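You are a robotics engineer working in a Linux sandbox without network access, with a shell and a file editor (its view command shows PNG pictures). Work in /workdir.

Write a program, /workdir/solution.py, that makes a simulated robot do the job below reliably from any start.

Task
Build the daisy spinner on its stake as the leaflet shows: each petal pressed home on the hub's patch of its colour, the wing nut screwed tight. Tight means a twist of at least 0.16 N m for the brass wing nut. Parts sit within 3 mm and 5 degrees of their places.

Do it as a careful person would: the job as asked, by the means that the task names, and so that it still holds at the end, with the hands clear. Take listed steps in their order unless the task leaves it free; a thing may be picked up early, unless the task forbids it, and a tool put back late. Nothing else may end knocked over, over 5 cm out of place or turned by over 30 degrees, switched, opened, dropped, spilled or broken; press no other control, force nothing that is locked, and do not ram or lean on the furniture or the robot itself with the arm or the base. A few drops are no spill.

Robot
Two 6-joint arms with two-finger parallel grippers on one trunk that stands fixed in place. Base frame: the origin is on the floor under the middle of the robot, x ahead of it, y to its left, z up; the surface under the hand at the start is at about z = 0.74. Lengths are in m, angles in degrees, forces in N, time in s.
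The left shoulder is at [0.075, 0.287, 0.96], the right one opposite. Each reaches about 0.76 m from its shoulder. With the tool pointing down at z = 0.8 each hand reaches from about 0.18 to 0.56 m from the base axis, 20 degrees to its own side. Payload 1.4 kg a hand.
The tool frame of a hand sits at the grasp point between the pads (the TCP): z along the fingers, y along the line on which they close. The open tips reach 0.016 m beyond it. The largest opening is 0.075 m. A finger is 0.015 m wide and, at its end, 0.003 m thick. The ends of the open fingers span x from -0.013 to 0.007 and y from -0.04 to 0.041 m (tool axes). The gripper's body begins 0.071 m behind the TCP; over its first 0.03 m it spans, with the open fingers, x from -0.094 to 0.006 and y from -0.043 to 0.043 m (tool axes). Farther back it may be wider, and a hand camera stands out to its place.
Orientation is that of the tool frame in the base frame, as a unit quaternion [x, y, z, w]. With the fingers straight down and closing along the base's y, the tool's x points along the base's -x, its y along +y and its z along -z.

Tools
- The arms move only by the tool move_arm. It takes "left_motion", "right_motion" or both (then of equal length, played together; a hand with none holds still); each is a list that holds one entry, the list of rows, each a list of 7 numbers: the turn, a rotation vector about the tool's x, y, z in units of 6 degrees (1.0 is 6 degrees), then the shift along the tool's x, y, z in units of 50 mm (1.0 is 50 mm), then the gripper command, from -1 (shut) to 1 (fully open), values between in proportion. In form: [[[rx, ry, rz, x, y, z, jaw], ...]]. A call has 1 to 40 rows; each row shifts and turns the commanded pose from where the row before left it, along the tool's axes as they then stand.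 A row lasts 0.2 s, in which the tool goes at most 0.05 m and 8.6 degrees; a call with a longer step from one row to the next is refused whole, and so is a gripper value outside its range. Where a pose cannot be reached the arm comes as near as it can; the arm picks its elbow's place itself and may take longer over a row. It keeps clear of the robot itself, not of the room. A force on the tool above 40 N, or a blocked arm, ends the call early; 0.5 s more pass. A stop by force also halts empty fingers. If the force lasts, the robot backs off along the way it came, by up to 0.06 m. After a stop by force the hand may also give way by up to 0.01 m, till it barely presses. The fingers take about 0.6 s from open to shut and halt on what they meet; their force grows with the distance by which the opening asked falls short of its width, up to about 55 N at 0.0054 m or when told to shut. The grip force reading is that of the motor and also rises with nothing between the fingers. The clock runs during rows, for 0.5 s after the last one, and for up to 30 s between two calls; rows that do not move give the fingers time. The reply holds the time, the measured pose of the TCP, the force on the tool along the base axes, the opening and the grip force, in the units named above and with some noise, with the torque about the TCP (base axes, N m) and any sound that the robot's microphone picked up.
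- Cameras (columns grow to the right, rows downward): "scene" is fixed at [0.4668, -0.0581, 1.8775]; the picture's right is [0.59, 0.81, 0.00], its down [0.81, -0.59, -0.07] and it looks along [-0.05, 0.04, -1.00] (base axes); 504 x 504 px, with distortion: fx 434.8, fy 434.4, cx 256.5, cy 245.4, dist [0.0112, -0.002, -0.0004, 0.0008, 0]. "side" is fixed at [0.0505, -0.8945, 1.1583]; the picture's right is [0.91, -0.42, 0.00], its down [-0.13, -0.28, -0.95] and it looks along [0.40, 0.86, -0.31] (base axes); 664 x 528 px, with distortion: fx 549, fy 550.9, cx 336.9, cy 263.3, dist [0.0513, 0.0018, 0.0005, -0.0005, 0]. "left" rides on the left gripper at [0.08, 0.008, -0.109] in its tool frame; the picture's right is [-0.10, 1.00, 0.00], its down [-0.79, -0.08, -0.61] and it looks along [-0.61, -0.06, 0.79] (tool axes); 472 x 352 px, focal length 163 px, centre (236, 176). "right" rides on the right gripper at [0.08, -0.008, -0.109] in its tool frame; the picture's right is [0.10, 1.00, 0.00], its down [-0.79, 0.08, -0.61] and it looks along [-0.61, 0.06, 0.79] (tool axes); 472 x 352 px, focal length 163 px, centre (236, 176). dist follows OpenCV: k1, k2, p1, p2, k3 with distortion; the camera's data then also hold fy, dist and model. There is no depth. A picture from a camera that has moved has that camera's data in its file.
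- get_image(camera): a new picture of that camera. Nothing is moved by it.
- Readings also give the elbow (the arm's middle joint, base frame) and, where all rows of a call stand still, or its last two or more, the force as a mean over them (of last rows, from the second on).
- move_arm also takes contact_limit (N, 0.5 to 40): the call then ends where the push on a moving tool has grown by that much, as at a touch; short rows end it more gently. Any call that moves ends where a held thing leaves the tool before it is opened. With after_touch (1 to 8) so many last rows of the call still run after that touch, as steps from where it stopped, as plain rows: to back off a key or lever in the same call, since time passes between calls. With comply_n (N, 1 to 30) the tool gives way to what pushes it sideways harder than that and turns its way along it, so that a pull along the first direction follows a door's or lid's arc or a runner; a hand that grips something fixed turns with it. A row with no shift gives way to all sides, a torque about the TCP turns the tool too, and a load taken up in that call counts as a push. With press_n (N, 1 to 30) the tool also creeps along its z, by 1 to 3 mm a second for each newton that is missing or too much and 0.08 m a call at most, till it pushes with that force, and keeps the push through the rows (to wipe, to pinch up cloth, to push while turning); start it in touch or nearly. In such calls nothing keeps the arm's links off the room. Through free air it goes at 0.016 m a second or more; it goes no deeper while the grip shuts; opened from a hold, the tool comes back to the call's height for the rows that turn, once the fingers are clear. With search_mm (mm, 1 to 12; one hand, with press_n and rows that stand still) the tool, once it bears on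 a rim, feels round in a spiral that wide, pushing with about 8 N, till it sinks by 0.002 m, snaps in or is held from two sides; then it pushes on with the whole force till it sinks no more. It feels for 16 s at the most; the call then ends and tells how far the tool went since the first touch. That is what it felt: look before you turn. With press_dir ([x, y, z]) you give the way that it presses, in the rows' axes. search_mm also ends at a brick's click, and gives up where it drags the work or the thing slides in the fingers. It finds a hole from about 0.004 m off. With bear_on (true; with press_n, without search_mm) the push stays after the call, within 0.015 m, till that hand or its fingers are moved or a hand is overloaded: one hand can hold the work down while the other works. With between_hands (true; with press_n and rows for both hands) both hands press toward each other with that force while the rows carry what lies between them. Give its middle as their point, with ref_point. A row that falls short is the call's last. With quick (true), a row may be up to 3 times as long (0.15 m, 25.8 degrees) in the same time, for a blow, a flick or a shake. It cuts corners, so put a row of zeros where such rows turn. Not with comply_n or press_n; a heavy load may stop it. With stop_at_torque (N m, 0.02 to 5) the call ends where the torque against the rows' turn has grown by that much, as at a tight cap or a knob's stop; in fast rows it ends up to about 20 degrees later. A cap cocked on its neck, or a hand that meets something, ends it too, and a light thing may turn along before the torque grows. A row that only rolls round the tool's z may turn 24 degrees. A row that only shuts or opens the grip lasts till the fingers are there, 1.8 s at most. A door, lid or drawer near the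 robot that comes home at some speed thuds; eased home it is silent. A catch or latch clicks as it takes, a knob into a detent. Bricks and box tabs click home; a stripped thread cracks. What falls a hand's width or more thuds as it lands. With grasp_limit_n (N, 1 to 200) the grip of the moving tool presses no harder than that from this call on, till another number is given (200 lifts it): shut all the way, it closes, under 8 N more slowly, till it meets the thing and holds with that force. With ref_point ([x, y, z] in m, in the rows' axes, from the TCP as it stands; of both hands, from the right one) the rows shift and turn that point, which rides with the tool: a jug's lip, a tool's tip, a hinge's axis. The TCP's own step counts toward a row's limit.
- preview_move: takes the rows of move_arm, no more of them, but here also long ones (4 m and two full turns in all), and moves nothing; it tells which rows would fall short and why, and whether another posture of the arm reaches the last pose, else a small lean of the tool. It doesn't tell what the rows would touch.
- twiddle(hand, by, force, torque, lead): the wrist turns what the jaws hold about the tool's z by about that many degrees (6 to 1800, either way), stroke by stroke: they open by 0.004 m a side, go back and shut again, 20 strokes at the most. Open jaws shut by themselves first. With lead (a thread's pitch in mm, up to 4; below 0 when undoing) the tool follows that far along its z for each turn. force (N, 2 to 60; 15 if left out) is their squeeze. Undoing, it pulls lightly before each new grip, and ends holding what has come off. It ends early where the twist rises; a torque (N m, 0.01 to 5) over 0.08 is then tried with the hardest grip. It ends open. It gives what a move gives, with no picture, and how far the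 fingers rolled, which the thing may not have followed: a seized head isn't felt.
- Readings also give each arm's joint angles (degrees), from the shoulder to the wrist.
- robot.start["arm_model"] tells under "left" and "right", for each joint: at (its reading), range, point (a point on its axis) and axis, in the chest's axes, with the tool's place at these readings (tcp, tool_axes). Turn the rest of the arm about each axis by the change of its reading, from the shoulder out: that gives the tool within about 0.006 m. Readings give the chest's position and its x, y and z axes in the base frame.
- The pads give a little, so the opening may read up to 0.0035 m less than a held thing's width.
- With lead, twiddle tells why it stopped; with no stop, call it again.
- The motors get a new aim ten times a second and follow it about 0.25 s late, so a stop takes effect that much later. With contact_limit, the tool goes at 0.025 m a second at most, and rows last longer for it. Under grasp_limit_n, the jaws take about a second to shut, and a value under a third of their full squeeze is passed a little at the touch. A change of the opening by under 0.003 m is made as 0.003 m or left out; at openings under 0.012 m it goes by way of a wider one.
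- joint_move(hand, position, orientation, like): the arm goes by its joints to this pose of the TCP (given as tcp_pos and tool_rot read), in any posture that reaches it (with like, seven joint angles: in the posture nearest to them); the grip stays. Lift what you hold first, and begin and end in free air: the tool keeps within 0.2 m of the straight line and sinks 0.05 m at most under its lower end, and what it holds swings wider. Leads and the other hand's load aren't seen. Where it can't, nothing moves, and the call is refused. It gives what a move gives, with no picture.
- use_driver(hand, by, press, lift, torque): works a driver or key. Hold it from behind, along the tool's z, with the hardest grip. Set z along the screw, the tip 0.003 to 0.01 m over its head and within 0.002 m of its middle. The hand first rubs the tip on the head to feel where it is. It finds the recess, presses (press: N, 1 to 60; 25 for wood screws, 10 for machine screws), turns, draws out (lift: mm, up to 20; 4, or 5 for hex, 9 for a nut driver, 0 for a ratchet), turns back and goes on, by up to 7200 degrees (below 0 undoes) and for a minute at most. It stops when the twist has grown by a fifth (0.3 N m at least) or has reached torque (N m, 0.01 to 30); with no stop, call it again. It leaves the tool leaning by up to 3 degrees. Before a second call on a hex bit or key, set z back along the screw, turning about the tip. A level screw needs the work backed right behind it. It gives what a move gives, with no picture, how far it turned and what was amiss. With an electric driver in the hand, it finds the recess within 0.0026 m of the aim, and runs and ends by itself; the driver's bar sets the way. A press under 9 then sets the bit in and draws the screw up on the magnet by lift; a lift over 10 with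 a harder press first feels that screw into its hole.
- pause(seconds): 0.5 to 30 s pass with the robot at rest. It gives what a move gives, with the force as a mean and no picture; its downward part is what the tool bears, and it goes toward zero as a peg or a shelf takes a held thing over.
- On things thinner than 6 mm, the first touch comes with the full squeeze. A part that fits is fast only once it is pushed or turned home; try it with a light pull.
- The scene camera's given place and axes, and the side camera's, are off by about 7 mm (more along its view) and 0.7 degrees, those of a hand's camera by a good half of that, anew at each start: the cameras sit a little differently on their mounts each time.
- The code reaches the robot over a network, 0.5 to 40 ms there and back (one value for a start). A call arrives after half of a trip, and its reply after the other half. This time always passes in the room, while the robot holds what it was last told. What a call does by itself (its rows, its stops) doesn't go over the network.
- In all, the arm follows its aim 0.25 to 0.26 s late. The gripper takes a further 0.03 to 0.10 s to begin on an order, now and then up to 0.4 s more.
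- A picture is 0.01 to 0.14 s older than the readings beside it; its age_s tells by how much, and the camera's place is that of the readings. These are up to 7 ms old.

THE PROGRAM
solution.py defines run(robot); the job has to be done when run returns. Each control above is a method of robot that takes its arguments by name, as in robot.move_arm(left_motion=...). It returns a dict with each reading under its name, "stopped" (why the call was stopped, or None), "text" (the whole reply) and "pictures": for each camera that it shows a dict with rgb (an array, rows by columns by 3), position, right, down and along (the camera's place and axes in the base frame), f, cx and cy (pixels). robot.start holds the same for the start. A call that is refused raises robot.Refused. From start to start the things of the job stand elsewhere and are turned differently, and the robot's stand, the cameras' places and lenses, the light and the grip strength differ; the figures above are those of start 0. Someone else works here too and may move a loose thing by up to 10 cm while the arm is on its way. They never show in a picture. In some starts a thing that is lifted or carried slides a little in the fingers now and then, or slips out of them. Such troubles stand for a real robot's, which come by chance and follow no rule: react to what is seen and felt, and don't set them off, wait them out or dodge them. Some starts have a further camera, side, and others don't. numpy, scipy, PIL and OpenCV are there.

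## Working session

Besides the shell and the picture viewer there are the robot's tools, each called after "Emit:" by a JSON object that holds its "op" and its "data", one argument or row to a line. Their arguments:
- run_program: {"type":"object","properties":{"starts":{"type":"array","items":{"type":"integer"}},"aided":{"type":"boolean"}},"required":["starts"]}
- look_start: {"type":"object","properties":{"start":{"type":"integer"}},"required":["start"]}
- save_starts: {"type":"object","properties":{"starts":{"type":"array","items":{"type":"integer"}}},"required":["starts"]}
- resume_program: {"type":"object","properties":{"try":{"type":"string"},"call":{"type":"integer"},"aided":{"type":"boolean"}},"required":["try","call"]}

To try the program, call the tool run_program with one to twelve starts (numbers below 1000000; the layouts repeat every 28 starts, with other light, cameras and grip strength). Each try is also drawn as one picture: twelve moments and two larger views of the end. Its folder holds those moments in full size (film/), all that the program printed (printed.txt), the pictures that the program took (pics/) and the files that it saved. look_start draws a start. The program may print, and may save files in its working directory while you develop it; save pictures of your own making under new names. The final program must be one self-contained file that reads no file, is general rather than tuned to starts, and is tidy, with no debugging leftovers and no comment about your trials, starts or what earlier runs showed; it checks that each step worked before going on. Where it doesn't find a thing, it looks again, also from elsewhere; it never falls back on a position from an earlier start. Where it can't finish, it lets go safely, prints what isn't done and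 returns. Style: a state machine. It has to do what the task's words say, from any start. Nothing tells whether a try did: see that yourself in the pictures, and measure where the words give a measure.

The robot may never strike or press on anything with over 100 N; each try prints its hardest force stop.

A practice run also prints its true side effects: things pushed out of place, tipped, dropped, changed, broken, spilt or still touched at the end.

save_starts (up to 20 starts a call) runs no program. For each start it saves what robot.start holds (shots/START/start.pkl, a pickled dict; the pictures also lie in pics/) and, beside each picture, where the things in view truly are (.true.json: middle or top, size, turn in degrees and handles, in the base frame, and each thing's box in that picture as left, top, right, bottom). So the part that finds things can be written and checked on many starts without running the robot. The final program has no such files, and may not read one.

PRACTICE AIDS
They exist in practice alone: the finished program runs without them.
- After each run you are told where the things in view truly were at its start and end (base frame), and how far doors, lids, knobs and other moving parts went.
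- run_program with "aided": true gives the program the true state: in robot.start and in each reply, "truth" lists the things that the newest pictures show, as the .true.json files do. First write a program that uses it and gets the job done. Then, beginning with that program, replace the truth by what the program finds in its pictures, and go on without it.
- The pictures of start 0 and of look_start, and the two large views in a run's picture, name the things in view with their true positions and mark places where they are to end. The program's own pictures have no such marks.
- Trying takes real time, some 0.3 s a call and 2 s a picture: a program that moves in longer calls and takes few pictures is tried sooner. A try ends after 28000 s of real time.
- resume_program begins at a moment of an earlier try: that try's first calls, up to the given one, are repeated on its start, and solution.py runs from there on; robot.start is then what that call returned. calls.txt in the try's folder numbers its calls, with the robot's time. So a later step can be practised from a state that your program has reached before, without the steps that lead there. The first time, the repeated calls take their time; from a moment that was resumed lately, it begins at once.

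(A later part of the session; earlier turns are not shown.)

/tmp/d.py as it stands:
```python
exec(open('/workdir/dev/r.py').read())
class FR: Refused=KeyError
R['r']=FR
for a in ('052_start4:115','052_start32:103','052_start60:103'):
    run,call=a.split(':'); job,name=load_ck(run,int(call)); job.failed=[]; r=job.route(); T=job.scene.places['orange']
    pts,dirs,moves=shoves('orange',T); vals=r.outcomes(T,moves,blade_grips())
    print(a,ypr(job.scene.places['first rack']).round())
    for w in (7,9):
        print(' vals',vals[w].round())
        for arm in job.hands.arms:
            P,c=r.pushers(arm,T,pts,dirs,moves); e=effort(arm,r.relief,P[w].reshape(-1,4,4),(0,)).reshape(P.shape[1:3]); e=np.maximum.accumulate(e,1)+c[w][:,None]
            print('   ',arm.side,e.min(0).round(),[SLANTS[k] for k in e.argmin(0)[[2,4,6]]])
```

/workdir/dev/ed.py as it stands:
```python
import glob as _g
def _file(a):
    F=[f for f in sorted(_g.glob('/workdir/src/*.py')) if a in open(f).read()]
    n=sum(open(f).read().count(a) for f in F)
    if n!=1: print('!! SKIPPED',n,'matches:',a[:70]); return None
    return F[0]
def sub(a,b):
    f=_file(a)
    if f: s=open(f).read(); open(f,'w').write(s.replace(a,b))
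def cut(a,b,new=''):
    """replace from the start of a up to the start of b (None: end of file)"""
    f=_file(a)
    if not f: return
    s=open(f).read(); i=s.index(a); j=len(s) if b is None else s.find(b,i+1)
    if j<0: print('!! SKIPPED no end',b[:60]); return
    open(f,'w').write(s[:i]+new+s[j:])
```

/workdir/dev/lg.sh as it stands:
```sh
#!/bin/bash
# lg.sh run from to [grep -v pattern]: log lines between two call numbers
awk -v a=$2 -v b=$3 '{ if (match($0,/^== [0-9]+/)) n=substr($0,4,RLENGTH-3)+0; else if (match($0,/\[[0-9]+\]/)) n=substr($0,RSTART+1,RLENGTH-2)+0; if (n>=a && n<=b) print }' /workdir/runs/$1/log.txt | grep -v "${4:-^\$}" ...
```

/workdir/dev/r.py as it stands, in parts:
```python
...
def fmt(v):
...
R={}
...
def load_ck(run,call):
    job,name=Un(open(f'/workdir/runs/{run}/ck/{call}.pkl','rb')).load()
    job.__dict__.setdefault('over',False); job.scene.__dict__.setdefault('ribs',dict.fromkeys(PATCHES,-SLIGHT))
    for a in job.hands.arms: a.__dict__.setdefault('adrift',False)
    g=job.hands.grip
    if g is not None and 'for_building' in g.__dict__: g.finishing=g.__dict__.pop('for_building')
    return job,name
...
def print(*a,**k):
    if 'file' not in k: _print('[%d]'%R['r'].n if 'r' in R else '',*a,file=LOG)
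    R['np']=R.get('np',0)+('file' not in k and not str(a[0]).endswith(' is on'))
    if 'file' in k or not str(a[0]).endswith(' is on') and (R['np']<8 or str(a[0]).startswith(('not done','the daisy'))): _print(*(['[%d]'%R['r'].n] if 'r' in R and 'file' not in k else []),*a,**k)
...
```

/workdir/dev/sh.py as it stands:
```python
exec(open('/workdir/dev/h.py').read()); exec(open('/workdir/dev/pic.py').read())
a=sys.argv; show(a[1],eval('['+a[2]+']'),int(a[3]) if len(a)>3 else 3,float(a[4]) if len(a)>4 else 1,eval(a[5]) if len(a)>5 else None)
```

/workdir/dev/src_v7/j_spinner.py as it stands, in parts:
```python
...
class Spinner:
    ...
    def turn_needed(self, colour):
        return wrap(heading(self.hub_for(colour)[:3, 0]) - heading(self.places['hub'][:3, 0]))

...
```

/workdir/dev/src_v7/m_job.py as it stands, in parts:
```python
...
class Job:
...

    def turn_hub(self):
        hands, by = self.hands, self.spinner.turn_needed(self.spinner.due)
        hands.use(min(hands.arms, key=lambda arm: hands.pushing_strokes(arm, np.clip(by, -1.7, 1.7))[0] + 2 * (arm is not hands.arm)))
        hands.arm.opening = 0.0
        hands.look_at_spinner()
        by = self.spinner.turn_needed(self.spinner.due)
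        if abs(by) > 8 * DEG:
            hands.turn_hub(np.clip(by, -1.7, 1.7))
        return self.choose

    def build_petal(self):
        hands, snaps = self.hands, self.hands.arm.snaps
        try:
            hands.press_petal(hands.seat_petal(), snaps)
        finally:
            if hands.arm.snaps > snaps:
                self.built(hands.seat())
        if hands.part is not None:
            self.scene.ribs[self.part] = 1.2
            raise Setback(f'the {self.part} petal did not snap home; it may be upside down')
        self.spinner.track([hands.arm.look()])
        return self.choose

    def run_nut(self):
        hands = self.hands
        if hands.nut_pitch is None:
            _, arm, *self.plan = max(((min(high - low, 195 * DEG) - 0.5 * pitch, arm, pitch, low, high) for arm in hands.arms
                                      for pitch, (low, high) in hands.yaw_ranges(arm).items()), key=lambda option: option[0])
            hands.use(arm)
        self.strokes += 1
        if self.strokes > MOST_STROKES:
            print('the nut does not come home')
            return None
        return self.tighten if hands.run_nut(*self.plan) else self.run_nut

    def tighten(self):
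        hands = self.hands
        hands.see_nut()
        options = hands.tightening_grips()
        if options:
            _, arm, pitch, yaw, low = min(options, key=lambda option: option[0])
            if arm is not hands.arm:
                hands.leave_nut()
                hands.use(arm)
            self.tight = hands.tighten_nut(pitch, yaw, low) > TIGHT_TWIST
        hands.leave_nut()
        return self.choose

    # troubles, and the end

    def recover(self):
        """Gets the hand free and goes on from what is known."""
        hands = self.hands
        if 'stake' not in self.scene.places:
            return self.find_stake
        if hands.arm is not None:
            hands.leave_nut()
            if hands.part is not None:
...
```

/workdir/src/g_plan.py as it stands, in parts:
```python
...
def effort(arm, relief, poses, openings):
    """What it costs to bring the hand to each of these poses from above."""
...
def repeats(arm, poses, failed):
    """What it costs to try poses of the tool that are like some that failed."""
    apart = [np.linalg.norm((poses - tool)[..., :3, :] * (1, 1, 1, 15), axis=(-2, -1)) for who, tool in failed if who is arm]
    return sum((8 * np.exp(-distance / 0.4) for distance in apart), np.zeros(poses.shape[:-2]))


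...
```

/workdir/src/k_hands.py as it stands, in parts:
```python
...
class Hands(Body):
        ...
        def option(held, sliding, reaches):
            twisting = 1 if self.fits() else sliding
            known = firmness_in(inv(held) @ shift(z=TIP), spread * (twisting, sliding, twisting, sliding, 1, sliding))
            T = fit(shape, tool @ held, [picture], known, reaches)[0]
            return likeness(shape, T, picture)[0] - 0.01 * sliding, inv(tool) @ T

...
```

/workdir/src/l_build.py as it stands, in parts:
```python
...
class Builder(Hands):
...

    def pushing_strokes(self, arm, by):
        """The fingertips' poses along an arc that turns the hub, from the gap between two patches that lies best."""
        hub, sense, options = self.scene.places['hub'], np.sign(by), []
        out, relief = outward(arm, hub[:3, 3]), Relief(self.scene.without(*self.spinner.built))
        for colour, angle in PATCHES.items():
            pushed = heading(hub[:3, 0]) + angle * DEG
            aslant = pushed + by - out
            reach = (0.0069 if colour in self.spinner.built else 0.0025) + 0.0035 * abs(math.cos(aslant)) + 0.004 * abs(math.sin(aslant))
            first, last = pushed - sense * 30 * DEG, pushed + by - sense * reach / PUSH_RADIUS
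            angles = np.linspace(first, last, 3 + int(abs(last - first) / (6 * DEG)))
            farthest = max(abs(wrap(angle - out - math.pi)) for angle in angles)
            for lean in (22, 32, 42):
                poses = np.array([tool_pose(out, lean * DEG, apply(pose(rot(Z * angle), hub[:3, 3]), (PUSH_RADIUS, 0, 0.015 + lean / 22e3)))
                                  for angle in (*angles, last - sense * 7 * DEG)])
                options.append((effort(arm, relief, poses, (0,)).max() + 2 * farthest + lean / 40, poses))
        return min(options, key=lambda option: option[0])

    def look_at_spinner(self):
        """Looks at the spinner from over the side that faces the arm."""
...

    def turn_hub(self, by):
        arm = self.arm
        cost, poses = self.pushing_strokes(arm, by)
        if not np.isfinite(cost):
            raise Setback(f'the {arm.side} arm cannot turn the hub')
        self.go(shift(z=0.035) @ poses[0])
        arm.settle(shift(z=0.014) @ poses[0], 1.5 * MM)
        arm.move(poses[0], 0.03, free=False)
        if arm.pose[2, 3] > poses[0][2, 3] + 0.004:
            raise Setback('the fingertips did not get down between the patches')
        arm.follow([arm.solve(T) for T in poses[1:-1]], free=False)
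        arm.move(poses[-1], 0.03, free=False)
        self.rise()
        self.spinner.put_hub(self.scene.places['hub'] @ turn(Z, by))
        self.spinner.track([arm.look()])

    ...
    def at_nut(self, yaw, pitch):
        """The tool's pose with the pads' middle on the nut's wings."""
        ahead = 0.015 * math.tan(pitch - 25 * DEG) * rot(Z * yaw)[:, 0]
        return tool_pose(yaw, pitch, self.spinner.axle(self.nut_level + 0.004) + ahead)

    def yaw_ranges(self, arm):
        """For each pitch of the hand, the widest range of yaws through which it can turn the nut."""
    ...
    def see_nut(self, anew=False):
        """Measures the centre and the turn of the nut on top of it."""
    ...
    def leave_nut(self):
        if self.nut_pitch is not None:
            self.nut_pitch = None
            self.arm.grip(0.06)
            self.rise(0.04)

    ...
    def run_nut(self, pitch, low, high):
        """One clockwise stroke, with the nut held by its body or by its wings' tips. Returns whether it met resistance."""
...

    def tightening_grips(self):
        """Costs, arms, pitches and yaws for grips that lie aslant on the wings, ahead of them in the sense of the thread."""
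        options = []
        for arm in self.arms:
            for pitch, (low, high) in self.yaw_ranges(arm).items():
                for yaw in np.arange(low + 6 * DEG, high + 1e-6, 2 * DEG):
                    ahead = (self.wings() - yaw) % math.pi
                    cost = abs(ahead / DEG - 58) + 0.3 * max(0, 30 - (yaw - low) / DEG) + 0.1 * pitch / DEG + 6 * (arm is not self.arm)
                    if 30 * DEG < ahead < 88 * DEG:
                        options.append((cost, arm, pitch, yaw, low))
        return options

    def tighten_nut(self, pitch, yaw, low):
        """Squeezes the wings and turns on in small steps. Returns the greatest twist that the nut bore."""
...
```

```bash
cd /workdir && cat > /tmp/e2.py <<'P'
exec(open('/workdir/dev/ed.py').read())
sub('''    def pushing_strokes(self, arm, by):''','''    def pushing_strokes(self, arm, by, failed):''')
sub('''                options.append((effort(arm, relief, poses, (0,)).max() + 2 * farthest + lean / 40, poses))
''','''                options.append((effort(arm, relief, poses, (0,)).max() + repeats(arm, poses[0], failed) + 2 * farthest + lean / 40, poses))
''')
sub('''    def turn_hub(self, by):
        arm = self.arm
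        cost, poses = self.pushing_strokes(arm, by)
''','''    def turn_hub(self, by, failed):
        arm = self.arm
        cost, poses = self.pushing_strokes(arm, by, failed)
''')
cut('''    def turn_hub(self):
''','''    def build_petal(self):''','''    def turn_hub(self):
        """Turns the hub, by a good quarter turn at most, toward where the next petal is best put on."""
        def needed():
            return self.spinner.turn_needed(self.spinner.due)

        hands, failed = self.hands, list(self.failed)
        strokes = {arm: hands.pushing_strokes(arm, np.clip(needed(), -1.7, 1.7), failed) for arm in hands.arms}
        arm = min(strokes, key=lambda arm: strokes[arm][0] + 2 * (arm is not hands.arm))
        self.failed.append((arm, strokes[arm][1][0]))
        hands.use(arm)
        arm.opening = 0.0
        hands.look_at_spinner()
        before = needed()
        if abs(before) > 8 * DEG:
            hands.turn_hub(np.clip(before, -1.7, 1.7), failed)
        if abs(needed()) < max(8 * DEG, abs(before) - 10 * DEG):
            self.failed.pop()
        return self.choose

''')
cut('''    def run_nut(self):
''','''    # troubles, and the end''','''    def run_nut(self):
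        """Runs the nut down its thread by one stroke, with the arm and the pitch that allow the longest strokes."""
        hands = self.hands
        if hands.nut_pitch is None:
            options = [(0.5 * pitch - min(high - low, 195 * DEG) + 3 * DEG * repeats(arm, hands.at_nut(high, pitch), self.failed),
                        arm, pitch, low, high) for arm in hands.arms for pitch, (low, high) in hands.yaw_ranges(arm).items()]
            self.plan = min(options, key=lambda option: option[0])[1:]
        self.strokes += 1
        if self.strokes > MOST_STROKES:
            print('the nut does not come home')
            return None
        arm, pitch, low, high = self.plan
        self.failed.append((arm, hands.at_nut(high, pitch)))
        hands.use(arm)
        resisted = hands.run_nut(pitch, low, high)
        self.failed.pop()
        return self.tighten if resisted else self.run_nut

    def tighten(self):
        hands = self.hands
        hands.see_nut()
        options = hands.tightening_grips(self.failed)
        if options:
            _, arm, pitch, yaw, low = min(options, key=lambda option: option[0])
            self.failed.append((arm, hands.at_nut(yaw, pitch)))
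            if arm is not hands.arm:
                hands.leave_nut()
                hands.use(arm)
            self.tight = hands.tighten_nut(pitch, yaw, low) > TIGHT_TWIST
            self.failed.pop()
        hands.leave_nut()
        return self.choose

''')
sub('''    def tightening_grips(self):''','''    def tightening_grips(self, failed):''')
sub('''                        options.append((cost, arm, pitch, yaw, low))
''','''                        options.append((cost + 2 * repeats(arm, self.at_nut(yaw, pitch), failed), arm, pitch, yaw, low))
''')
P
python3 /tmp/e2.py; cat dev/r.py
```

```text
"""dev run harness: log.txt with details, checkpoints ck/<call>.pkl at each state; RESUME=(run,call) goes on from one"""
exec(open('/workdir/dev/d.py').read())
import io, resource, traceback
LOG=open('log.txt','w',buffering=1) if START is not None else sys.stdout
def log(*a): print(*a,file=LOG)
def fmt(v):
    if isinstance(v,np.ndarray) and v.shape==(4,4): return str(ypr(v).round(1))
    if isinstance(v,(float,np.floating)): return '%.4g'%v
    if isinstance(v,list) and v and isinstance(v[0],tuple): return '.'
    if isinstance(v,(tuple,list)): return '('+','.join(fmt(x) for x in v[:5])+')'
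    if isinstance(v,(str,bool,int,type(None),np.bool_)): return str(v)
    if isinstance(v,Arm): return v.side
    if isinstance(v,Grip): return 'G(p%.0f %s o%.0f)'%(math.asin(np.clip(v.pose[0,2],-1,1))/DEG,(apply(v.pose,TIP*Z)*1000).round(),v.opening*1000)
    return '.'
R={}
def trace(cls,name,extra=None):
    if START is None: return
    f=getattr(cls,name)
    def g(self,*a,**k):
        pre=extra(self,a,None) if extra else None
        r=f(self,*a,**k); log('   [%d] %s %s -> %s %s'%(R['r'].n,name,' '.join(fmt(x) for x in a if fmt(x).strip('(.,)')),fmt(r),extra(self,a,pre) if extra else '')); return r
    setattr(cls,name,g)
def _held(s,a,pre): return s.held if pre is None else 'chg %s plan %s w%.1f'%(tw(inv(pre)@s.held).round(1),tw(s.grip.pose@s.held).round(1),s.arm.width*1000)
trace(Hands,'check_hold',_held)
trace(Spinner,'track',lambda s,a,pre:'' if pre is None else fmt(s.places['hub' if s.built else 'stake']))
trace(Scene,'update',lambda s,a,pre:'' if pre is None else fmt(s.places.get(a[0]))+(' rib %.1f'%s.ribs[a[0]] if a[0] in PATCHES else ''))
trace(Builder,'sight_seat',lambda s,a,pre:'' if pre is None else 'rel %s'%tw(inv(s.scene.places['hub']@mounting(s.part))@s.held_at()).round(1))
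trace(Scene,'bare'); trace(Hands,'sight'); trace(Builder,'hop'); trace(Builder,'release_nut'); trace(Builder,'tighten_nut'); trace(Builder,'see_nut',lambda s,a,pre:'' if pre is None else fmt(s.scene.places['nut']))
trace(Route,'best_take'); trace(Route,'best_slide'); trace(Route,'best_put'); trace(Arm,'find_mount')
trace(Arm,'grip',lambda s,a,pre:'' if pre is None else 'w%.1f'%(s.width*1000))
def _mv(s,a,pre): return '' if pre is None else 'miss %s F%s'%(((apply(s.pose,TIP*Z)-apply(a[0],TIP*Z))*1000).round(1),s.force.round())
_move=Arm.move
def move(s,T,pace=0.1,free=True):
    _move(s,T,pace,free)
    if not free: log('   [%d] down %s'%(R['r'].n,_mv(s,[T],1)))
Arm.move=move
_settle=Arm.settle
def settle(s,T,*a):
    n=R['r'].n; _settle(s,T,*a); log('   [%d] settle x%d %s'%(R['r'].n,R['r'].n-n,_mv(s,[T],1)))
Arm.settle=settle
_look=Arm.look
def look(s):
    p=_look(s); os.makedirs('ck',exist_ok=True); open('ck/pics.txt','a').write('%d %.5f %s\n'%(R['r'].n,s.width,' '.join('%.6f'%v for v in p.pose.ravel()))); return p
Arm.look=look
exec(open('/workdir/dev/pic.py').read())
class Spy2(Spy):
    def __getattr__(s,name):
        def f(**k):
            r=getattr(s.r,name)(**k); s.n+=1; s.last=r; s.t=r.get('time_s',s.__dict__.get('t',0))
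            s.truth.update({t['name']:t for t in r.get('truth',[])})
            if r.get('stopped') or 'heard' in r['text']: log('   ! [%d]'%s.n,r.get('stopped'),r.get('heard'),[l for l in r['text'].split('\n') if 'heard' in l])
            return r
        return f
class Pk(pickle.Pickler):
    def persistent_id(s,o):
        if isinstance(o,Spy): return 'robot'
        if isinstance(o,type) and globals().get(o.__name__) is o and o.__module__ not in ('builtins','numpy'): return o.__name__
class Un(pickle.Unpickler):
    def persistent_load(s,i): return R.get('r') if i=='robot' else globals()[i]
def load_ck(run,call):
    job,name=Un(open(f'/workdir/runs/{run}/ck/{call}.pkl','rb')).load()
    job.__dict__.setdefault('over',False); job.scene.__dict__.setdefault('ribs',dict.fromkeys(PATCHES,-SLIGHT))
    for a in job.hands.arms: a.__dict__.setdefault('adrift',False)
    g=job.hands.grip
    if g is not None and 'for_building' in g.__dict__: g.finishing=g.__dict__.pop('for_building')
    return job,name
_step=Job.step; SEQ=[]; STOP=None
def step(job,state):
    r=R['r']; os.makedirs('ck',exist_ok=True); job.hands.arms and [setattr(a,'reply',{k:v for k,v in a.reply.items() if k!='pictures'}) for a in job.hands.arms]
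    if not os.path.exists(f'ck/{r.n}.pkl'): Pk(open(f'ck/{r.n}.pkl','wb')).dump((job,state.__name__))
    log('== %d t%.0f cpu%.0f %s %s%s %s'%(r.n,r.__dict__.get('t',0),time.process_time(),state.__name__,job.part,' aside'*job.aside,job.hands.arm and job.hands.arm.side))
    if STOP and STOP(job,state): return None
    def guarded():
        try: return state()
        except (ValueError,LookupError,cv2.error) as e:
            if isinstance(e,job.robot.Refused): raise
            raise RuntimeError('BUG') from e
    guarded.__name__=state.__name__
    return _step(job,guarded)
Job.step=step
_print=print
def print(*a,**k):
    if 'file' not in k: _print('[%d]'%R['r'].n if 'r' in R else '',*a,file=LOG)
    R['np']=R.get('np',0)+('file' not in k and not str(a[0]).endswith(' is on'))
    if 'file' in k or not str(a[0]).endswith(' is on') and (R['np']<8 or str(a[0]).startswith(('not done','the daisy'))): _print(*(['[%d]'%R['r'].n] if 'r' in R and 'file' not in k else []),*a,**k)
def summary(robot):
    if not robot.truth or STOP: return
    robot.get_image(camera='scene'); t=robot.truth; h=t['spinner hub']; out=[]
    for c in ORDER[1:7]:
        p=t[c+' petal']; d=rot(-Z*(h['yaw']+PATCHES[c])*DEG)@(np.array(p['centre'])-h['centre'])*1000
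        out.append('%s %.0f/%.0f/%.0f/%d'%(c[0],d[0]-78,d[1],d[2]-7,(p['yaw']-h['yaw']+180)%360-180))
    s=' '.join(out)+' nutz %.0f'%((t['brass wing nut']['centre'][2]-0.83)*1000); log('SUM',s); _print(s)
if START is None: print=_print
_built=Job.built
def built(job,seat):
    _built(job,seat)
    if job.part in PATCHES and START is not None:
        p=job.hands.arm.look(); H=job.scene.places['hub']; B=[(SHAPES[n],H@mounting(n)) for n in job.spinner.built if n!='hub']
        H=fit(SHAPES['hub'],H,[p],leeway(1.5,3,3,2.5),(4,*FINE),B)[0]; T=fit(SHAPES[job.part],H@mounting(job.part),[p],leeway(3,4,0.6,0.6),(4,*FINE))[0]
        log('   SEAT',job.part,tw(inv(H@mounting(job.part))@T).round(1))
Job.built=built
RESUME=None
def run(robot):
    R['r']=robot=Spy2(robot)
    try:
        if RESUME is None: Job(robot).run()
        else:
            robot.n=RESUME[1]; job,name=load_ck(*RESUME); job.wake=getattr(job,name); job.run()
    except Exception:
        traceback.print_exc(); traceback.print_exc(file=LOG)
    try: summary(robot)
    except Exception as e: _print('no summary',repr(e))
    _print('cpu %.0f mem %d'%(time.process_time(),resource.getrusage(resource.RUSAGE_SELF).ru_maxrss/1024))
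```

```bash
cd /workdir && W=190 dev/lg.sh 060_start98 95 200 "sight \|settle\|grip 0" | head -70
```

```text
 [97] check_hold -> 0.7149 chg [-6.1 -1.3 -0.8 0.4 -1.1 -1.1] plan [-6.4 1.3 -5.9 0.2 -2.6 -0.8] w44.8
 [97] bare -> True 
 [99] down miss [1.2 0.1 -0.1] F[-0. -1. 0.]
== 101 t177 cpu29 choose nut aside left
== 101 t177 cpu29 study orange aside left
 [107] update orange -> 0.8665 [-135.8 -0. -13. 723. 144.4 741.6] rib -2.0
== 107 t187 cpu30 decide orange aside left
 [107] best_take [-135.8 -0. -13. 723. 144.4 741.6] True -> (inf,None,None,None) 
 [107] best_slide [-135.8 -0. -13. 723. 144.4 741.6] -> (17.58,left,.,[87.4 0. 0. 717.1 -580.2 0. ],None) 
 [107] best_take [-48.4 0. -13. 605.6 148.6 741.6] True -> (11.12,left,G(p36 [2. 0. 6.] o28),[-48.4 0. -7. 606.1 149. 741.4]) 
== 107 t187 cpu33 slide orange aside left
 [113] down miss [1. -0.8 4.7] F[-1. 0. 1.]
== 115 t204 cpu33 study orange aside left
 [121] update orange -> 0.7722 [-124.3 0. -13. 675. 156.6 741.6] rib -2.0
== 121 t212 cpu34 decide orange aside left
 [121] best_take [-124.3 0. -13. 675. 156.6 741.6] True -> (inf,None,None,None) 
 [121] best_slide [-124.3 0. -13. 675. 156.6 741.6] -> (inf,left,.,[0. 0. 0. 0. 0. 0.],None) 
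[121] decide: there is no way to get hold of the orange
== 121 t212 cpu36 recover orange aside left
== 121 t212 cpu36 calibrate orange aside left
== 121 t212 cpu36 search orange aside left
 [124] update hub -> 0.7379 [53.7 0. 0. 351. 305.1 740. ]
 [124] update red -> 0.8959 [116. -1.7 -11.2 345.8 -107.8 751.4] rib -0.3
 [124] update orange -> 0.8455 [-121.6 3.1 1. 673.7 157.3 744. ] rib -2.0
 [124] update yellow -> 0.8324 [14.2 -4.4 -1.6 354. -250.2 748.2] rib -0.3
 [124] update green -> 0.8657 [-71.2 2.5 -25.4 537.5 455.9 748.4] rib -0.3
 [124] update blue -> 0.7975 [-44.6 0. -13. 508.9 -227.9 741.6] rib -0.3
 [124] update purple -> 0.829 [60.4 0. -13. 318.3 105.4 741.6] rib -0.3
 [124] update first rack -> 0.8533 [-91.9 0. 0. 414.6 -194.6 740. ]
 [124] update second rack -> 0.8204 [100.6 0. 0. 545.6 310.3 740. ]
 [124] update centre -> 0.8732 [-0.7 0. 0. 366.2 -54.9 740. ]
 [124] update nut -> 0.8663 [179.6 0.8 90. 403. 376.8 748.4]
== 124 t220 cpu37 choose orange aside None
== 124 t220 cpu37 study orange aside None
 [130] update orange -> 0.6744 [-123.8 0. -13. 675.1 157.9 741.6] rib -2.0
 [130] update second rack -> 0.8573 [100.5 0. 0. 547.2 310. 740. ]
== 130 t232 cpu38 decide orange aside left
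 [130] best_take [-123.8 0. -13. 675.1 157.9 741.6] True -> (inf,None,None,None) 
 [130] best_slide [-123.8 0. -13. 675.1 157.9 741.6] -> (inf,left,.,[0. 0. 0. 0. 0. 0.],None) 
[130] decide: there is no way to get hold of the orange
== 130 t232 cpu39 recover orange aside left
== 130 t232 cpu39 calibrate orange aside left
== 130 t232 cpu39 search orange aside left
 [133] update hub -> 0.7434 [53.7 0. 0. 351. 305.1 740. ]
 [133] update red -> 0.893 [115.9 -1.4 -11.6 345.8 -107.7 751.7] rib -0.3
 [133] update orange -> 0.8354 [-123.7 0. -13. 674.1 156.9 741.6] rib -2.0
 [133] update yellow -> 0.8394 [14.2 -4.5 -1.6 354. -250.2 748.2] rib -0.3
 [133] update green -> 0.8663 [-71.1 3.1 -25.5 537.3 455.9 748.9] rib -0.3
 [133] update blue -> 0.8345 [-45. 0. -13. 512.9 -233.2 741.6] rib -0.3
 [133] update purple -> 0.818 [59.8 0. -13. 317.8 105.6 741.6] rib -0.3
 [133] update first rack -> 0.8549 [-91.9 0. 0. 414.6 -194.6 740. ]
 [133] update second rack -> 0.8141 [100.7 0. 0. 545.5 310.4 740. ]
 [133] update centre -> 0.8844 [0.9 0. 0. 366.2 -54.9 740. ]
 [133] update nut -> 0.87 [179.5 1.4 90. 403.1 376.7 748.4]
== 133 t240 cpu40 choose orange aside None
== 133 t240 cpu40 study orange aside None
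 [139] update orange -> 0.6499 [-123.9 0. -13. 674.8 158.1 741.6] rib -2.0
 [139] update second rack -> 0.8488 [100.6 0. 0. 547.1 309.9 740. ]
== 139 t251 cpu42 decide orange aside left
 [139] best_take [-123.9 0. -13. 674.8 158.1 741.6] True -> (inf,None,None,None) 
 [139] best_slide [-123.9 0. -13. 674.8 158.1 741.6] -> (inf,left,.,[0. 0. 0. 0. 0. 0.],None) 
[139] decide: there is no way to get hold of the orange
== 139 t251 cpu43 recover orange aside left
== 139 t251 cpu43 calibrate orange aside left
== 139 t251 cpu43 search orange aside left
 [142] update hub -> 0.7643 [53.7 0. 0. 351. 305.1 740. ]
 [142] update red -> 0.8859 [115.9 -1.4 -11.7 345.9 -107.7 751.7] rib -0.3
 [142] update orange -> 0.8432 [-121.6 2.8 2.9 673.8 157.3 743.7] rib -2.0
 [142] update yellow -> 0.8291 [14.1 -4.1 -1.7 353.9 -250. 748.7] rib -0.3
 [142] update green -> 0.8527 [-71.3 2.2 -26.9 537.4 456. 748.3] rib -0.3
```

```bash
cd /workdir && W=190 dev/lg.sh 060_start88 660 700 "xxx" | head -50; echo; W=190 dev/lg.sh 060_start88 915 965 "xxx" | head -40
```

```text
 [661] check_hold -> 0.8274 chg [-0.2 -0. 0. 0. 0. -0.1] plan [0.9 -0.9 -0.9 1.1 0. 1. ] w13.3
 [661] track -> 0.794 [-46.6 0.9 -0.6 551.1 -66.4 777.6]
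 [665] check_hold -> 0.8411 chg [0.2 0. 0. 0. 0. 0.1] plan [1.1 -0.8 -0.8 1.2 0. 1.2] w13.3
 [665] track -> 0.8198 [-46.4 0.8 -0.6 551. -66.4 777.6]
 [665] sight_seat -> [133.6 -0.8 0.6 531.1 -45.3 789.8] rel [0. 0.1 -0.2 -0.5 -0.4 14. ]
 [667] settle x2 miss [-0.3 0.3 -0.7] F[-1. 1. -1.]
 [668] down miss [1. -0.8 2. ] F[-0. 1. 0.]
 [671] check_hold -> 0.8357 chg [-0.1 0. 0.2 -0. -0.2 -0. ] plan [0.9 -0.8 -0.7 1.1 -0.1 1.1] w13.3
 [671] track -> 0.8678 [-46.7 -0. -0.3 551.1 -66.1 777.1]
 [671] sight_seat -> [133.3 0. 0.3 531.2 -44.9 788.9] rel [0. 1.9 0.5 -2. -0.2 1.2]
 ! [675] stopped in row 4 (left hand): the arm was blocked; the commanded pose is now the measured one None []
[675] build_petal: the left arm was stopped in row 4 (left hand): the arm was blocked; the commanded pose is now the measured one
== 675 t907 cpu131 recover green left
== 678 t912 cpu131 carry green aside left
 [678] best_put left G(p-37 [-1. 0. 5.] o28) True -> ([90. 0. 0. 267. -240. 744.5],[90. 0. -13. 267. -240. 741.6]) 
 [681] check_hold -> 0.861 chg [0.2 -0.3 -0. 0.2 0.2 -0.2] plan [1.1 -1.1 -0.7 1.3 0. 0.9] w13.3
 [681] bare -> True 
 [683] down miss [0.7 -1.1 7.9] F[-1. -0. 3.]
 [684] grip 0.0218 -> None w22.2
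== 685 t924 cpu135 choose green aside left
== 685 t924 cpu135 study green left
 [693] update green -> 0.851 [92.6 0. -13. 265.8 -236.1 741.6] rib -2.0
 [693] update second rack -> 0.8513 [-129.5 0. 0. 404.8 -285.2 740. ]
== 693 t939 cpu136 decide green right
 [693] best_take [92.6 0. -13. 265.8 -236.1 741.6] False -> (9.796,left,G(p-36 [0. 0. 6.] o28),[92.6 0. -7. 265.2 -236.1 741.4]) 
== 693 t939 cpu140 take green right
 [698] sight green [92.6 0. -13. 265.8 -236.1 741.6] -> [92. 1.9 -12.9 270.4 -241.4 747.6] 
 [700] sight green [92. 1.9 -12.9 270.4 -241.4 747.6] -> [91.9 1.7 -12.2 270.3 -240.8 748.1] 

 [919] settle x4 miss [0. 0.5 0. ] F[-2. -1. -0.]
 [920] down miss [4.1 1.3 10.8] F[-1. 1. 4.]
 [920] hop 0.094 0.0797 (0,5.5) -> 0.09051 
 [921] down miss [-0. -1.2 -0.3] F[1. 1. -0.]
 [923] settle x2 miss [0.1 -0.4 0. ] F[-1. -1. 0.]
 [924] down miss [4.1 1.4 10.6] F[-1. -1. 3.]
 [924] hop 0.094 0.0797 -> 0.09027 
 [925] down miss [-1.5 -0.8 -1.6] F[0. 0. -1.]
 [929] settle x4 miss [1. -0.9 0.6] F[1. 1. 0.]
 [930] down miss [2.3 2.3 8.6] F[-0. -0. 2.]
 [930] hop 0.094 0.0797 -> 0.08834 
 [931] down miss [-2.5 -1.1 -3.4] F[-1. -0. -1.]
 [933] settle x2 miss [-0.4 -0.2 -0.1] F[0. 1. -1.]
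 [934] down miss [2. 2.7 10. ] F[-1. -1. 3.]
 [934] hop 0.094 0.0797 -> 0.08973 
 [935] down miss [-1. -0.1 -2.1] F[-1. -1. -1.]
 [939] settle x4 miss [-0.2 1.2 0.6] F[1. 1. -1.]
 [940] down miss [0.4 -2.3 4.1] F[-2. -0. 3.]
 [940] hop 0.094 0.0797 -> 0.08375 
[940] the nut is on
 [941] grip 0.025 -> None w25.0
== 942 t1348 cpu220 choose nut right
== 942 t1348 cpu220 run_nut nut right
 [945] track True -> 0.7446 [-46.7 0.8 -0.8 552.1 -60.8 776. ]
 [945] see_nut -> 0.6505 [-1.3 0. 0. 552.8 -60.8 823.7]
[947] run_nut: the centre was not seen where it should be
== 947 t1355 cpu221 recover nut right
 [948] grip 0.06 -> None w60.1
== 950 t1358 cpu221 calibrate nut right
== 950 t1358 cpu221 search nut right
 [953] update first rack -> 0.8302 [36.9 0. 0. 755.5 128.2 740. ]
 [953] update second rack -> 0.8633 [-129.5 0. 0. 408.7 -287.2 740. ]
== 953 t1365 cpu221 choose nut None
== 953 t1365 cpu221 run_nut nut None
 [956] track True -> 0.7233 [-47.3 -0.1 -0.2 550. -64. 777. ]
 [956] see_nut -> 0.6529 [0.5 0. 0. 550. -63.8 824.7]
 [958] track False -> 0.5738 [-47.5 -0.7 0.1 550.7 -65.7 777.3]
 [958] see_nut -> 0.7248 [0.3 0. 0. 550.3 -65.3 825. ]
 [960] settle x2 miss [0. 0.8 -0.3] F[-1. -1. 0.]
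 [961] grip 0 25 -> None w15.6
```

```bash
cd /workdir && W=190 dev/lg.sh 060_start98 148 215 "sight \|settle\|grip 0\|update [rygbpfscnh]\|calibrate\|choose" | head -50; cat dev/t_ck.py; python3 dev/sh.py 060_start98 124,139 2 1.0
```

```text
 [148] update orange -> 0.7086 [-124.1 0. -13. 674.6 158. 741.6] rib -2.0
== 148 t271 cpu46 decide orange aside left
 [148] best_take [-124.1 0. -13. 674.6 158. 741.6] True -> (inf,None,None,None) 
 [148] best_slide [-124.1 0. -13. 674.6 158. 741.6] -> (inf,left,.,[0. 0. 0. 0. 0. 0.],None) 
[148] decide: there is no way to get hold of the orange
== 148 t271 cpu47 recover orange aside left
== 148 t271 cpu47 search orange aside left
 [151] update orange -> 0.8456 [-121.7 2. 2.5 673.9 157.2 743.1] rib -2.0
== 151 t279 cpu48 study orange aside None
 [157] update orange -> 0.6438 [-124. -0.1 -27.2 673.3 159. 742. ] rib -2.0
== 157 t290 cpu49 decide orange aside left
 [157] best_take [-124. -0.1 -27.2 673.3 159. 742. ] True -> (inf,None,None,None) 
 [157] best_slide [-124. -0.1 -27.2 673.3 159. 742. ] -> (12.14,left,.,[68. 0. 0. 473.2 -524.8 0. ],None) 
 [157] best_take [-56. 0. -13. 579.6 159.9 741.6] True -> (10.13,left,G(p24 [2. 0. 6.] o28),[-56. 0. 0. 580.7 160.7 741.4]) 
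== 157 t290 cpu52 slide orange aside left
 [163] down miss [2.7 -1.3 5.2] F[-1. -0. 0.]
== 165 t308 cpu52 study orange aside left
 [171] update orange -> 0.7823 [-68.5 1.4 -30.5 603. 152.9 742.6] rib -2.0
== 171 t315 cpu53 decide orange aside left
 [171] best_take [-68.5 1.4 -30.5 603. 152.9 742.6] True -> (12.71,left,G(p24 [2. 0. 6.] o28),[-68.5 1.4 11. 606.7 154.4 742. ]) 
== 171 t315 cpu55 take orange aside left
 [177] down miss [0.1 -0.5 2.1] F[0. -1. 1.]
 [179] down miss [-1. 1.2 1.3] F[-1. 1. -0.]
 ! [182] stopped in row 6 (left hand): the held thing left the tool; the commanded pose is now the measured one None []
[182] take: the left arm was stopped in row 6 (left hand): the held thing left the tool; the commanded pose is now the measured one
== 182 t328 cpu55 recover orange aside left
== 183 t330 cpu55 search orange aside left
 [186] update orange -> 0.8596 [-61.8 0.8 -32.8 593. 159.1 747.1] rib -0.3
== 186 t336 cpu57 study orange aside None
 [192] update orange -> 0.6497 [-61.9 1.7 -27.5 596.2 158.5 742.2] rib -1.1
== 192 t348 cpu58 decide orange aside left
 [192] best_take [-61.9 1.7 -27.5 596.2 158.5 742.2] True -> (14.98,left,G(p36 [2. 0. 6.] o28),[-61.9 1.7 -0. 598.5 159.8 741.6]) 
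== 192 t348 cpu59 take orange aside left
 [198] down miss [0. 1.4 -0.4] F[-1. 0. 0.]
 [200] down miss [-1.5 -0.7 -4.4] F[2. 0. -0.]
 [202] down miss [-0.3 -0.3 -1.4] F[-1. 1. -0.]
 [206] check_hold ([-179.7 -36.3 165.9 2.3 -1. 20.4],[-179.4 -36.6 151.8 2.1 -2. 20.1],[180. -36. 142. 1.8 -3.5 19.8],[-180. -36. -142. 1.8 3.5 19.8],[180. -36. 90. -0.9 -5.8 16.1]) -> 0.546
== 206 t362 cpu60 carry orange aside left
 [206] best_put left G(p36 [-0. -0. 6.] o28) True -> ([-90. 0. -13. 423. 307.9 741.6],[-90. 0. -13. 423. 307.9 741.6]) 
 ! [208] stopped in row 11 (left hand): the held thing left the tool; the commanded pose is now the measured one None []
[208] carry: the left arm was stopped in row 11 (left hand): the held thing left the tool; the commanded pose is now the measured one
== 208 t367 cpu62 recover orange aside left
== 209 t369 cpu62 search orange aside left
 [212] update orange -> 0.883 [-92.5 -1.4 -26.4 535.4 258.5 745.8] rib -0.3
== 212 t374 cpu63 study orange aside None
"""t_ck.py run:call ...: plans on from a checkpoint with perfect hands, till the part is taken"""
exec(open('/workdir/dev/r.py').read())
class FR: Refused=KeyError
R['r']=FR
for a in sys.argv[1:]:
    run,call=a.split(':'); job,name=load_ck(run,int(call)); sc=job.scene; sc.__dict__.setdefault('table_top',np.ones(CELLS,bool)); n=job.part; job.failed=[]; out=[]; t0=time.time()
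    job.over=overturned(n,sc.places[n])
    for _ in range(6):
        cost,state,plan=job.best_step()
        if not np.isfinite(cost): out.append('NONE'); break
        if state.__name__=='take': out.append('take %.0f %s'%(cost,fmt(plan[:2]))); break
        arm,tools,by,g=plan; T=sc.places[n]; sc.places[n]=at_rest(n,by@T)
        out.append('%s %.0f %s tip%s lean%.0f n%d -> %s'%(fmt(g) if g else 'push',cost,arm.side,(apply(inv(T)@tools[0],TIP*Z)*1000).round()[:2],angle_between(tools[0][:3,2],-Z)/DEG,len(tools),ypr(sc.places[n]).round()[[0,3,4]]))
    print(a,name,'%.0fs'%(time.time()-t0),*out,sep='\n   ')Traceback (most recent call last):
  File "/workdir/dev/sh.py", line 2, in <module>
    a=sys.argv; show(a[1],eval('['+a[2]+']'),int(a[3]) if len(a)>3 else 3,float(a[4]) if len(a)>4 else 1,eval(a[5]) if len(a)>5 else None)
                ~~~~^^^^^^^^^^^^^^^^^^^^^^^^^^^^^^^^^^^^^^^^^^^^^^^^^^^^^^^^^^^^^^^^^^^^^^^^^^^^^^^^^^^^^^^^^^^^^^^^^^^^^^^^^^^^^^^^^^^^^^
  File "<string>", line 12, in show
  File "<string>", line 17, in tile
    return _nx.concatenate(arrs, 1, dtype=dtype, casting=casting)
           ~~~~~~~~~~~~~~~^^^^^^^^^^^^^^^^^^^^^^^^^^^^^^^^^^^^^^^
ValueError: all the input array dimensions except for the concatenation axis must match exactly, but along dimension 0, the array at index 0 has size 504 and the array at index 1 has size 352
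```

View /workdir/view/a.png

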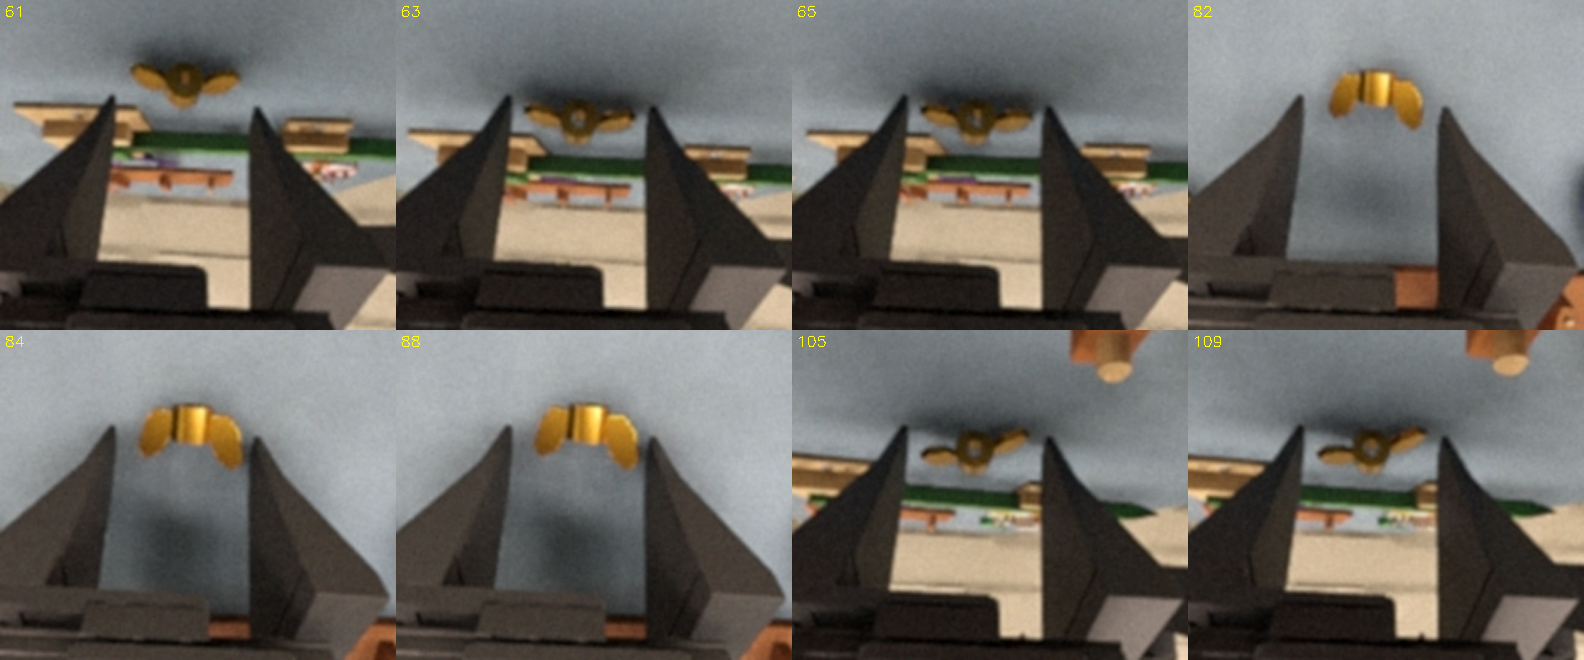

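```bash
cd /workdir && python3 dev/sh.py 060_start98 118,121,137,139 2 1.6; python3 - <<'P'
exec(open('/workdir/dev/r.py').read())
class FR: Refused=KeyError
R['r']=FR
job,name=load_ck('060_start98',130)
for n,T in job.scene.places.items(): print(n,fmt(T))
print(job.failed and [(a.side,fmt(t)) for a,t in job.failed])
P
```

```text
robot [0. 0. 0. 0. 0. 0.]
stake [ -0.2  -0.    0.  578.1  52.8 740. ]
cradle [ -0.2  -0.    0.  578.1  52.8 740. ]
leaflet [ -0.1   0.   -0.  769.2   2.3 740. ]
hub [ 53.7   0.    0.  351.  305.1 740. ]
red [ 116.    -1.7  -11.2  345.8 -107.8  751.4]
orange [-123.8    0.   -13.   675.1  157.9  741.6]
yellow [  14.2   -4.4   -1.6  354.  -250.2  748.2]
green [-71.2   2.5 -25.4 537.5 455.9 748.4]
blue [ -44.6    0.   -13.   508.9 -227.9  741.6]
first rack [ -91.9    0.     0.   414.6 -194.6  740. ]
second rack [100.5   0.    0.  547.2 310.  740. ]
centre [ -0.7   0.    0.  366.2 -54.9 740. ]
purple [ 60.4   0.  -13.  318.3 105.4 741.6]
nut [179.6   0.8  90.  403.  376.8 748.4]
[('left', '[ 59.1  13.3 125.9 722.5 105.9 754.6]')]Traceback (most recent call last):
  File "/workdir/dev/sh.py", line 2, in <module>
    a=sys.argv; show(a[1],eval('['+a[2]+']'),int(a[3]) if len(a)>3 else 3,float(a[4]) if len(a)>4 else 1,eval(a[5]) if len(a)>5 else None)
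                ~~~~^^^^^^^^^^^^^^^^^^^^^^^^^^^^^^^^^^^^^^^^^^^^^^^^^^^^^^^^^^^^^^^^^^^^^^^^^^^^^^^^^^^^^^^^^^^^^^^^^^^^^^^^^^^^^^^^^^^^^^
  File "<string>", line 10, in show
KeyError: 137
```

View /workdir/view/a.png

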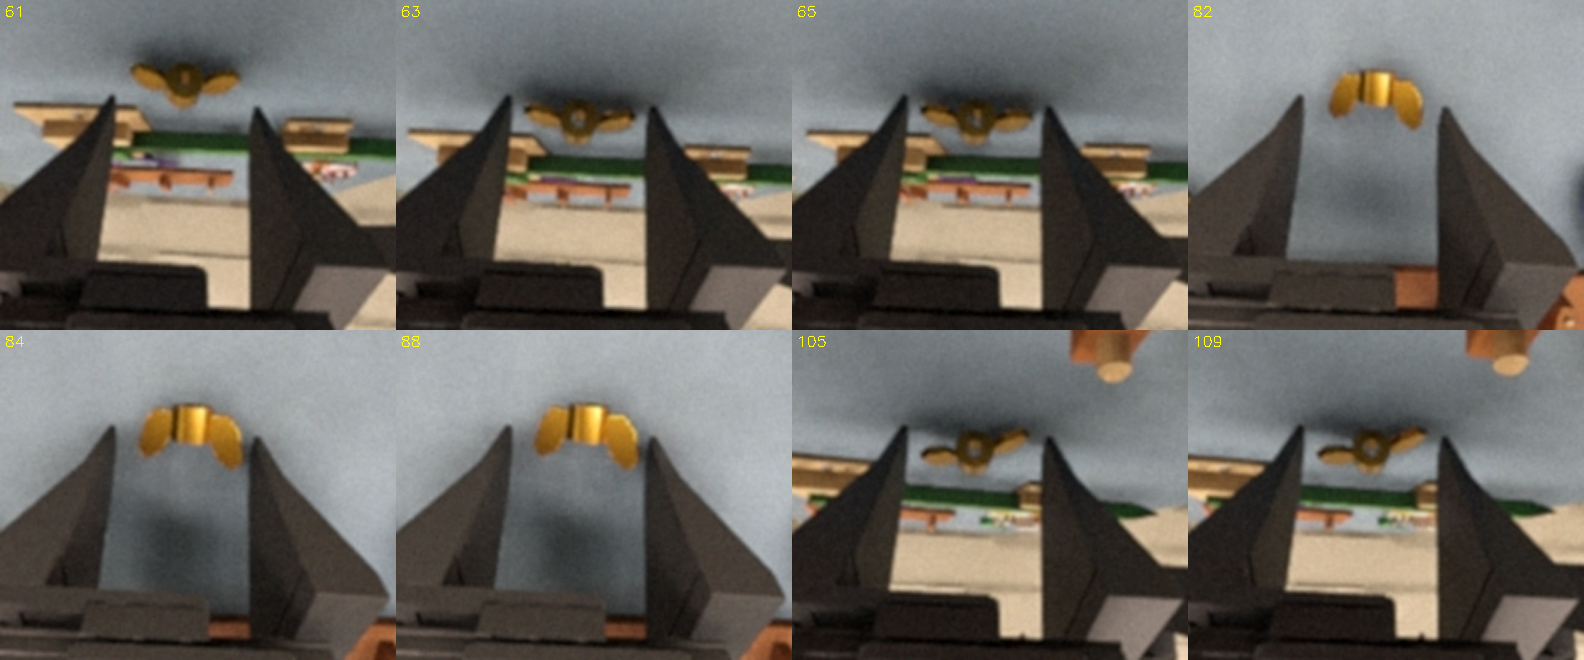

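```bash
cd /workdir && awk '$1>100 && $1<160 {printf "%s ", $1}' runs/060_start98/ck/pics.txt; echo; python3 dev/sh.py 060_start98 118,121,136,139 2 1.6
```

```text
104 107 110 112 118 121 127 130 136 139 145 148 154 157 
```

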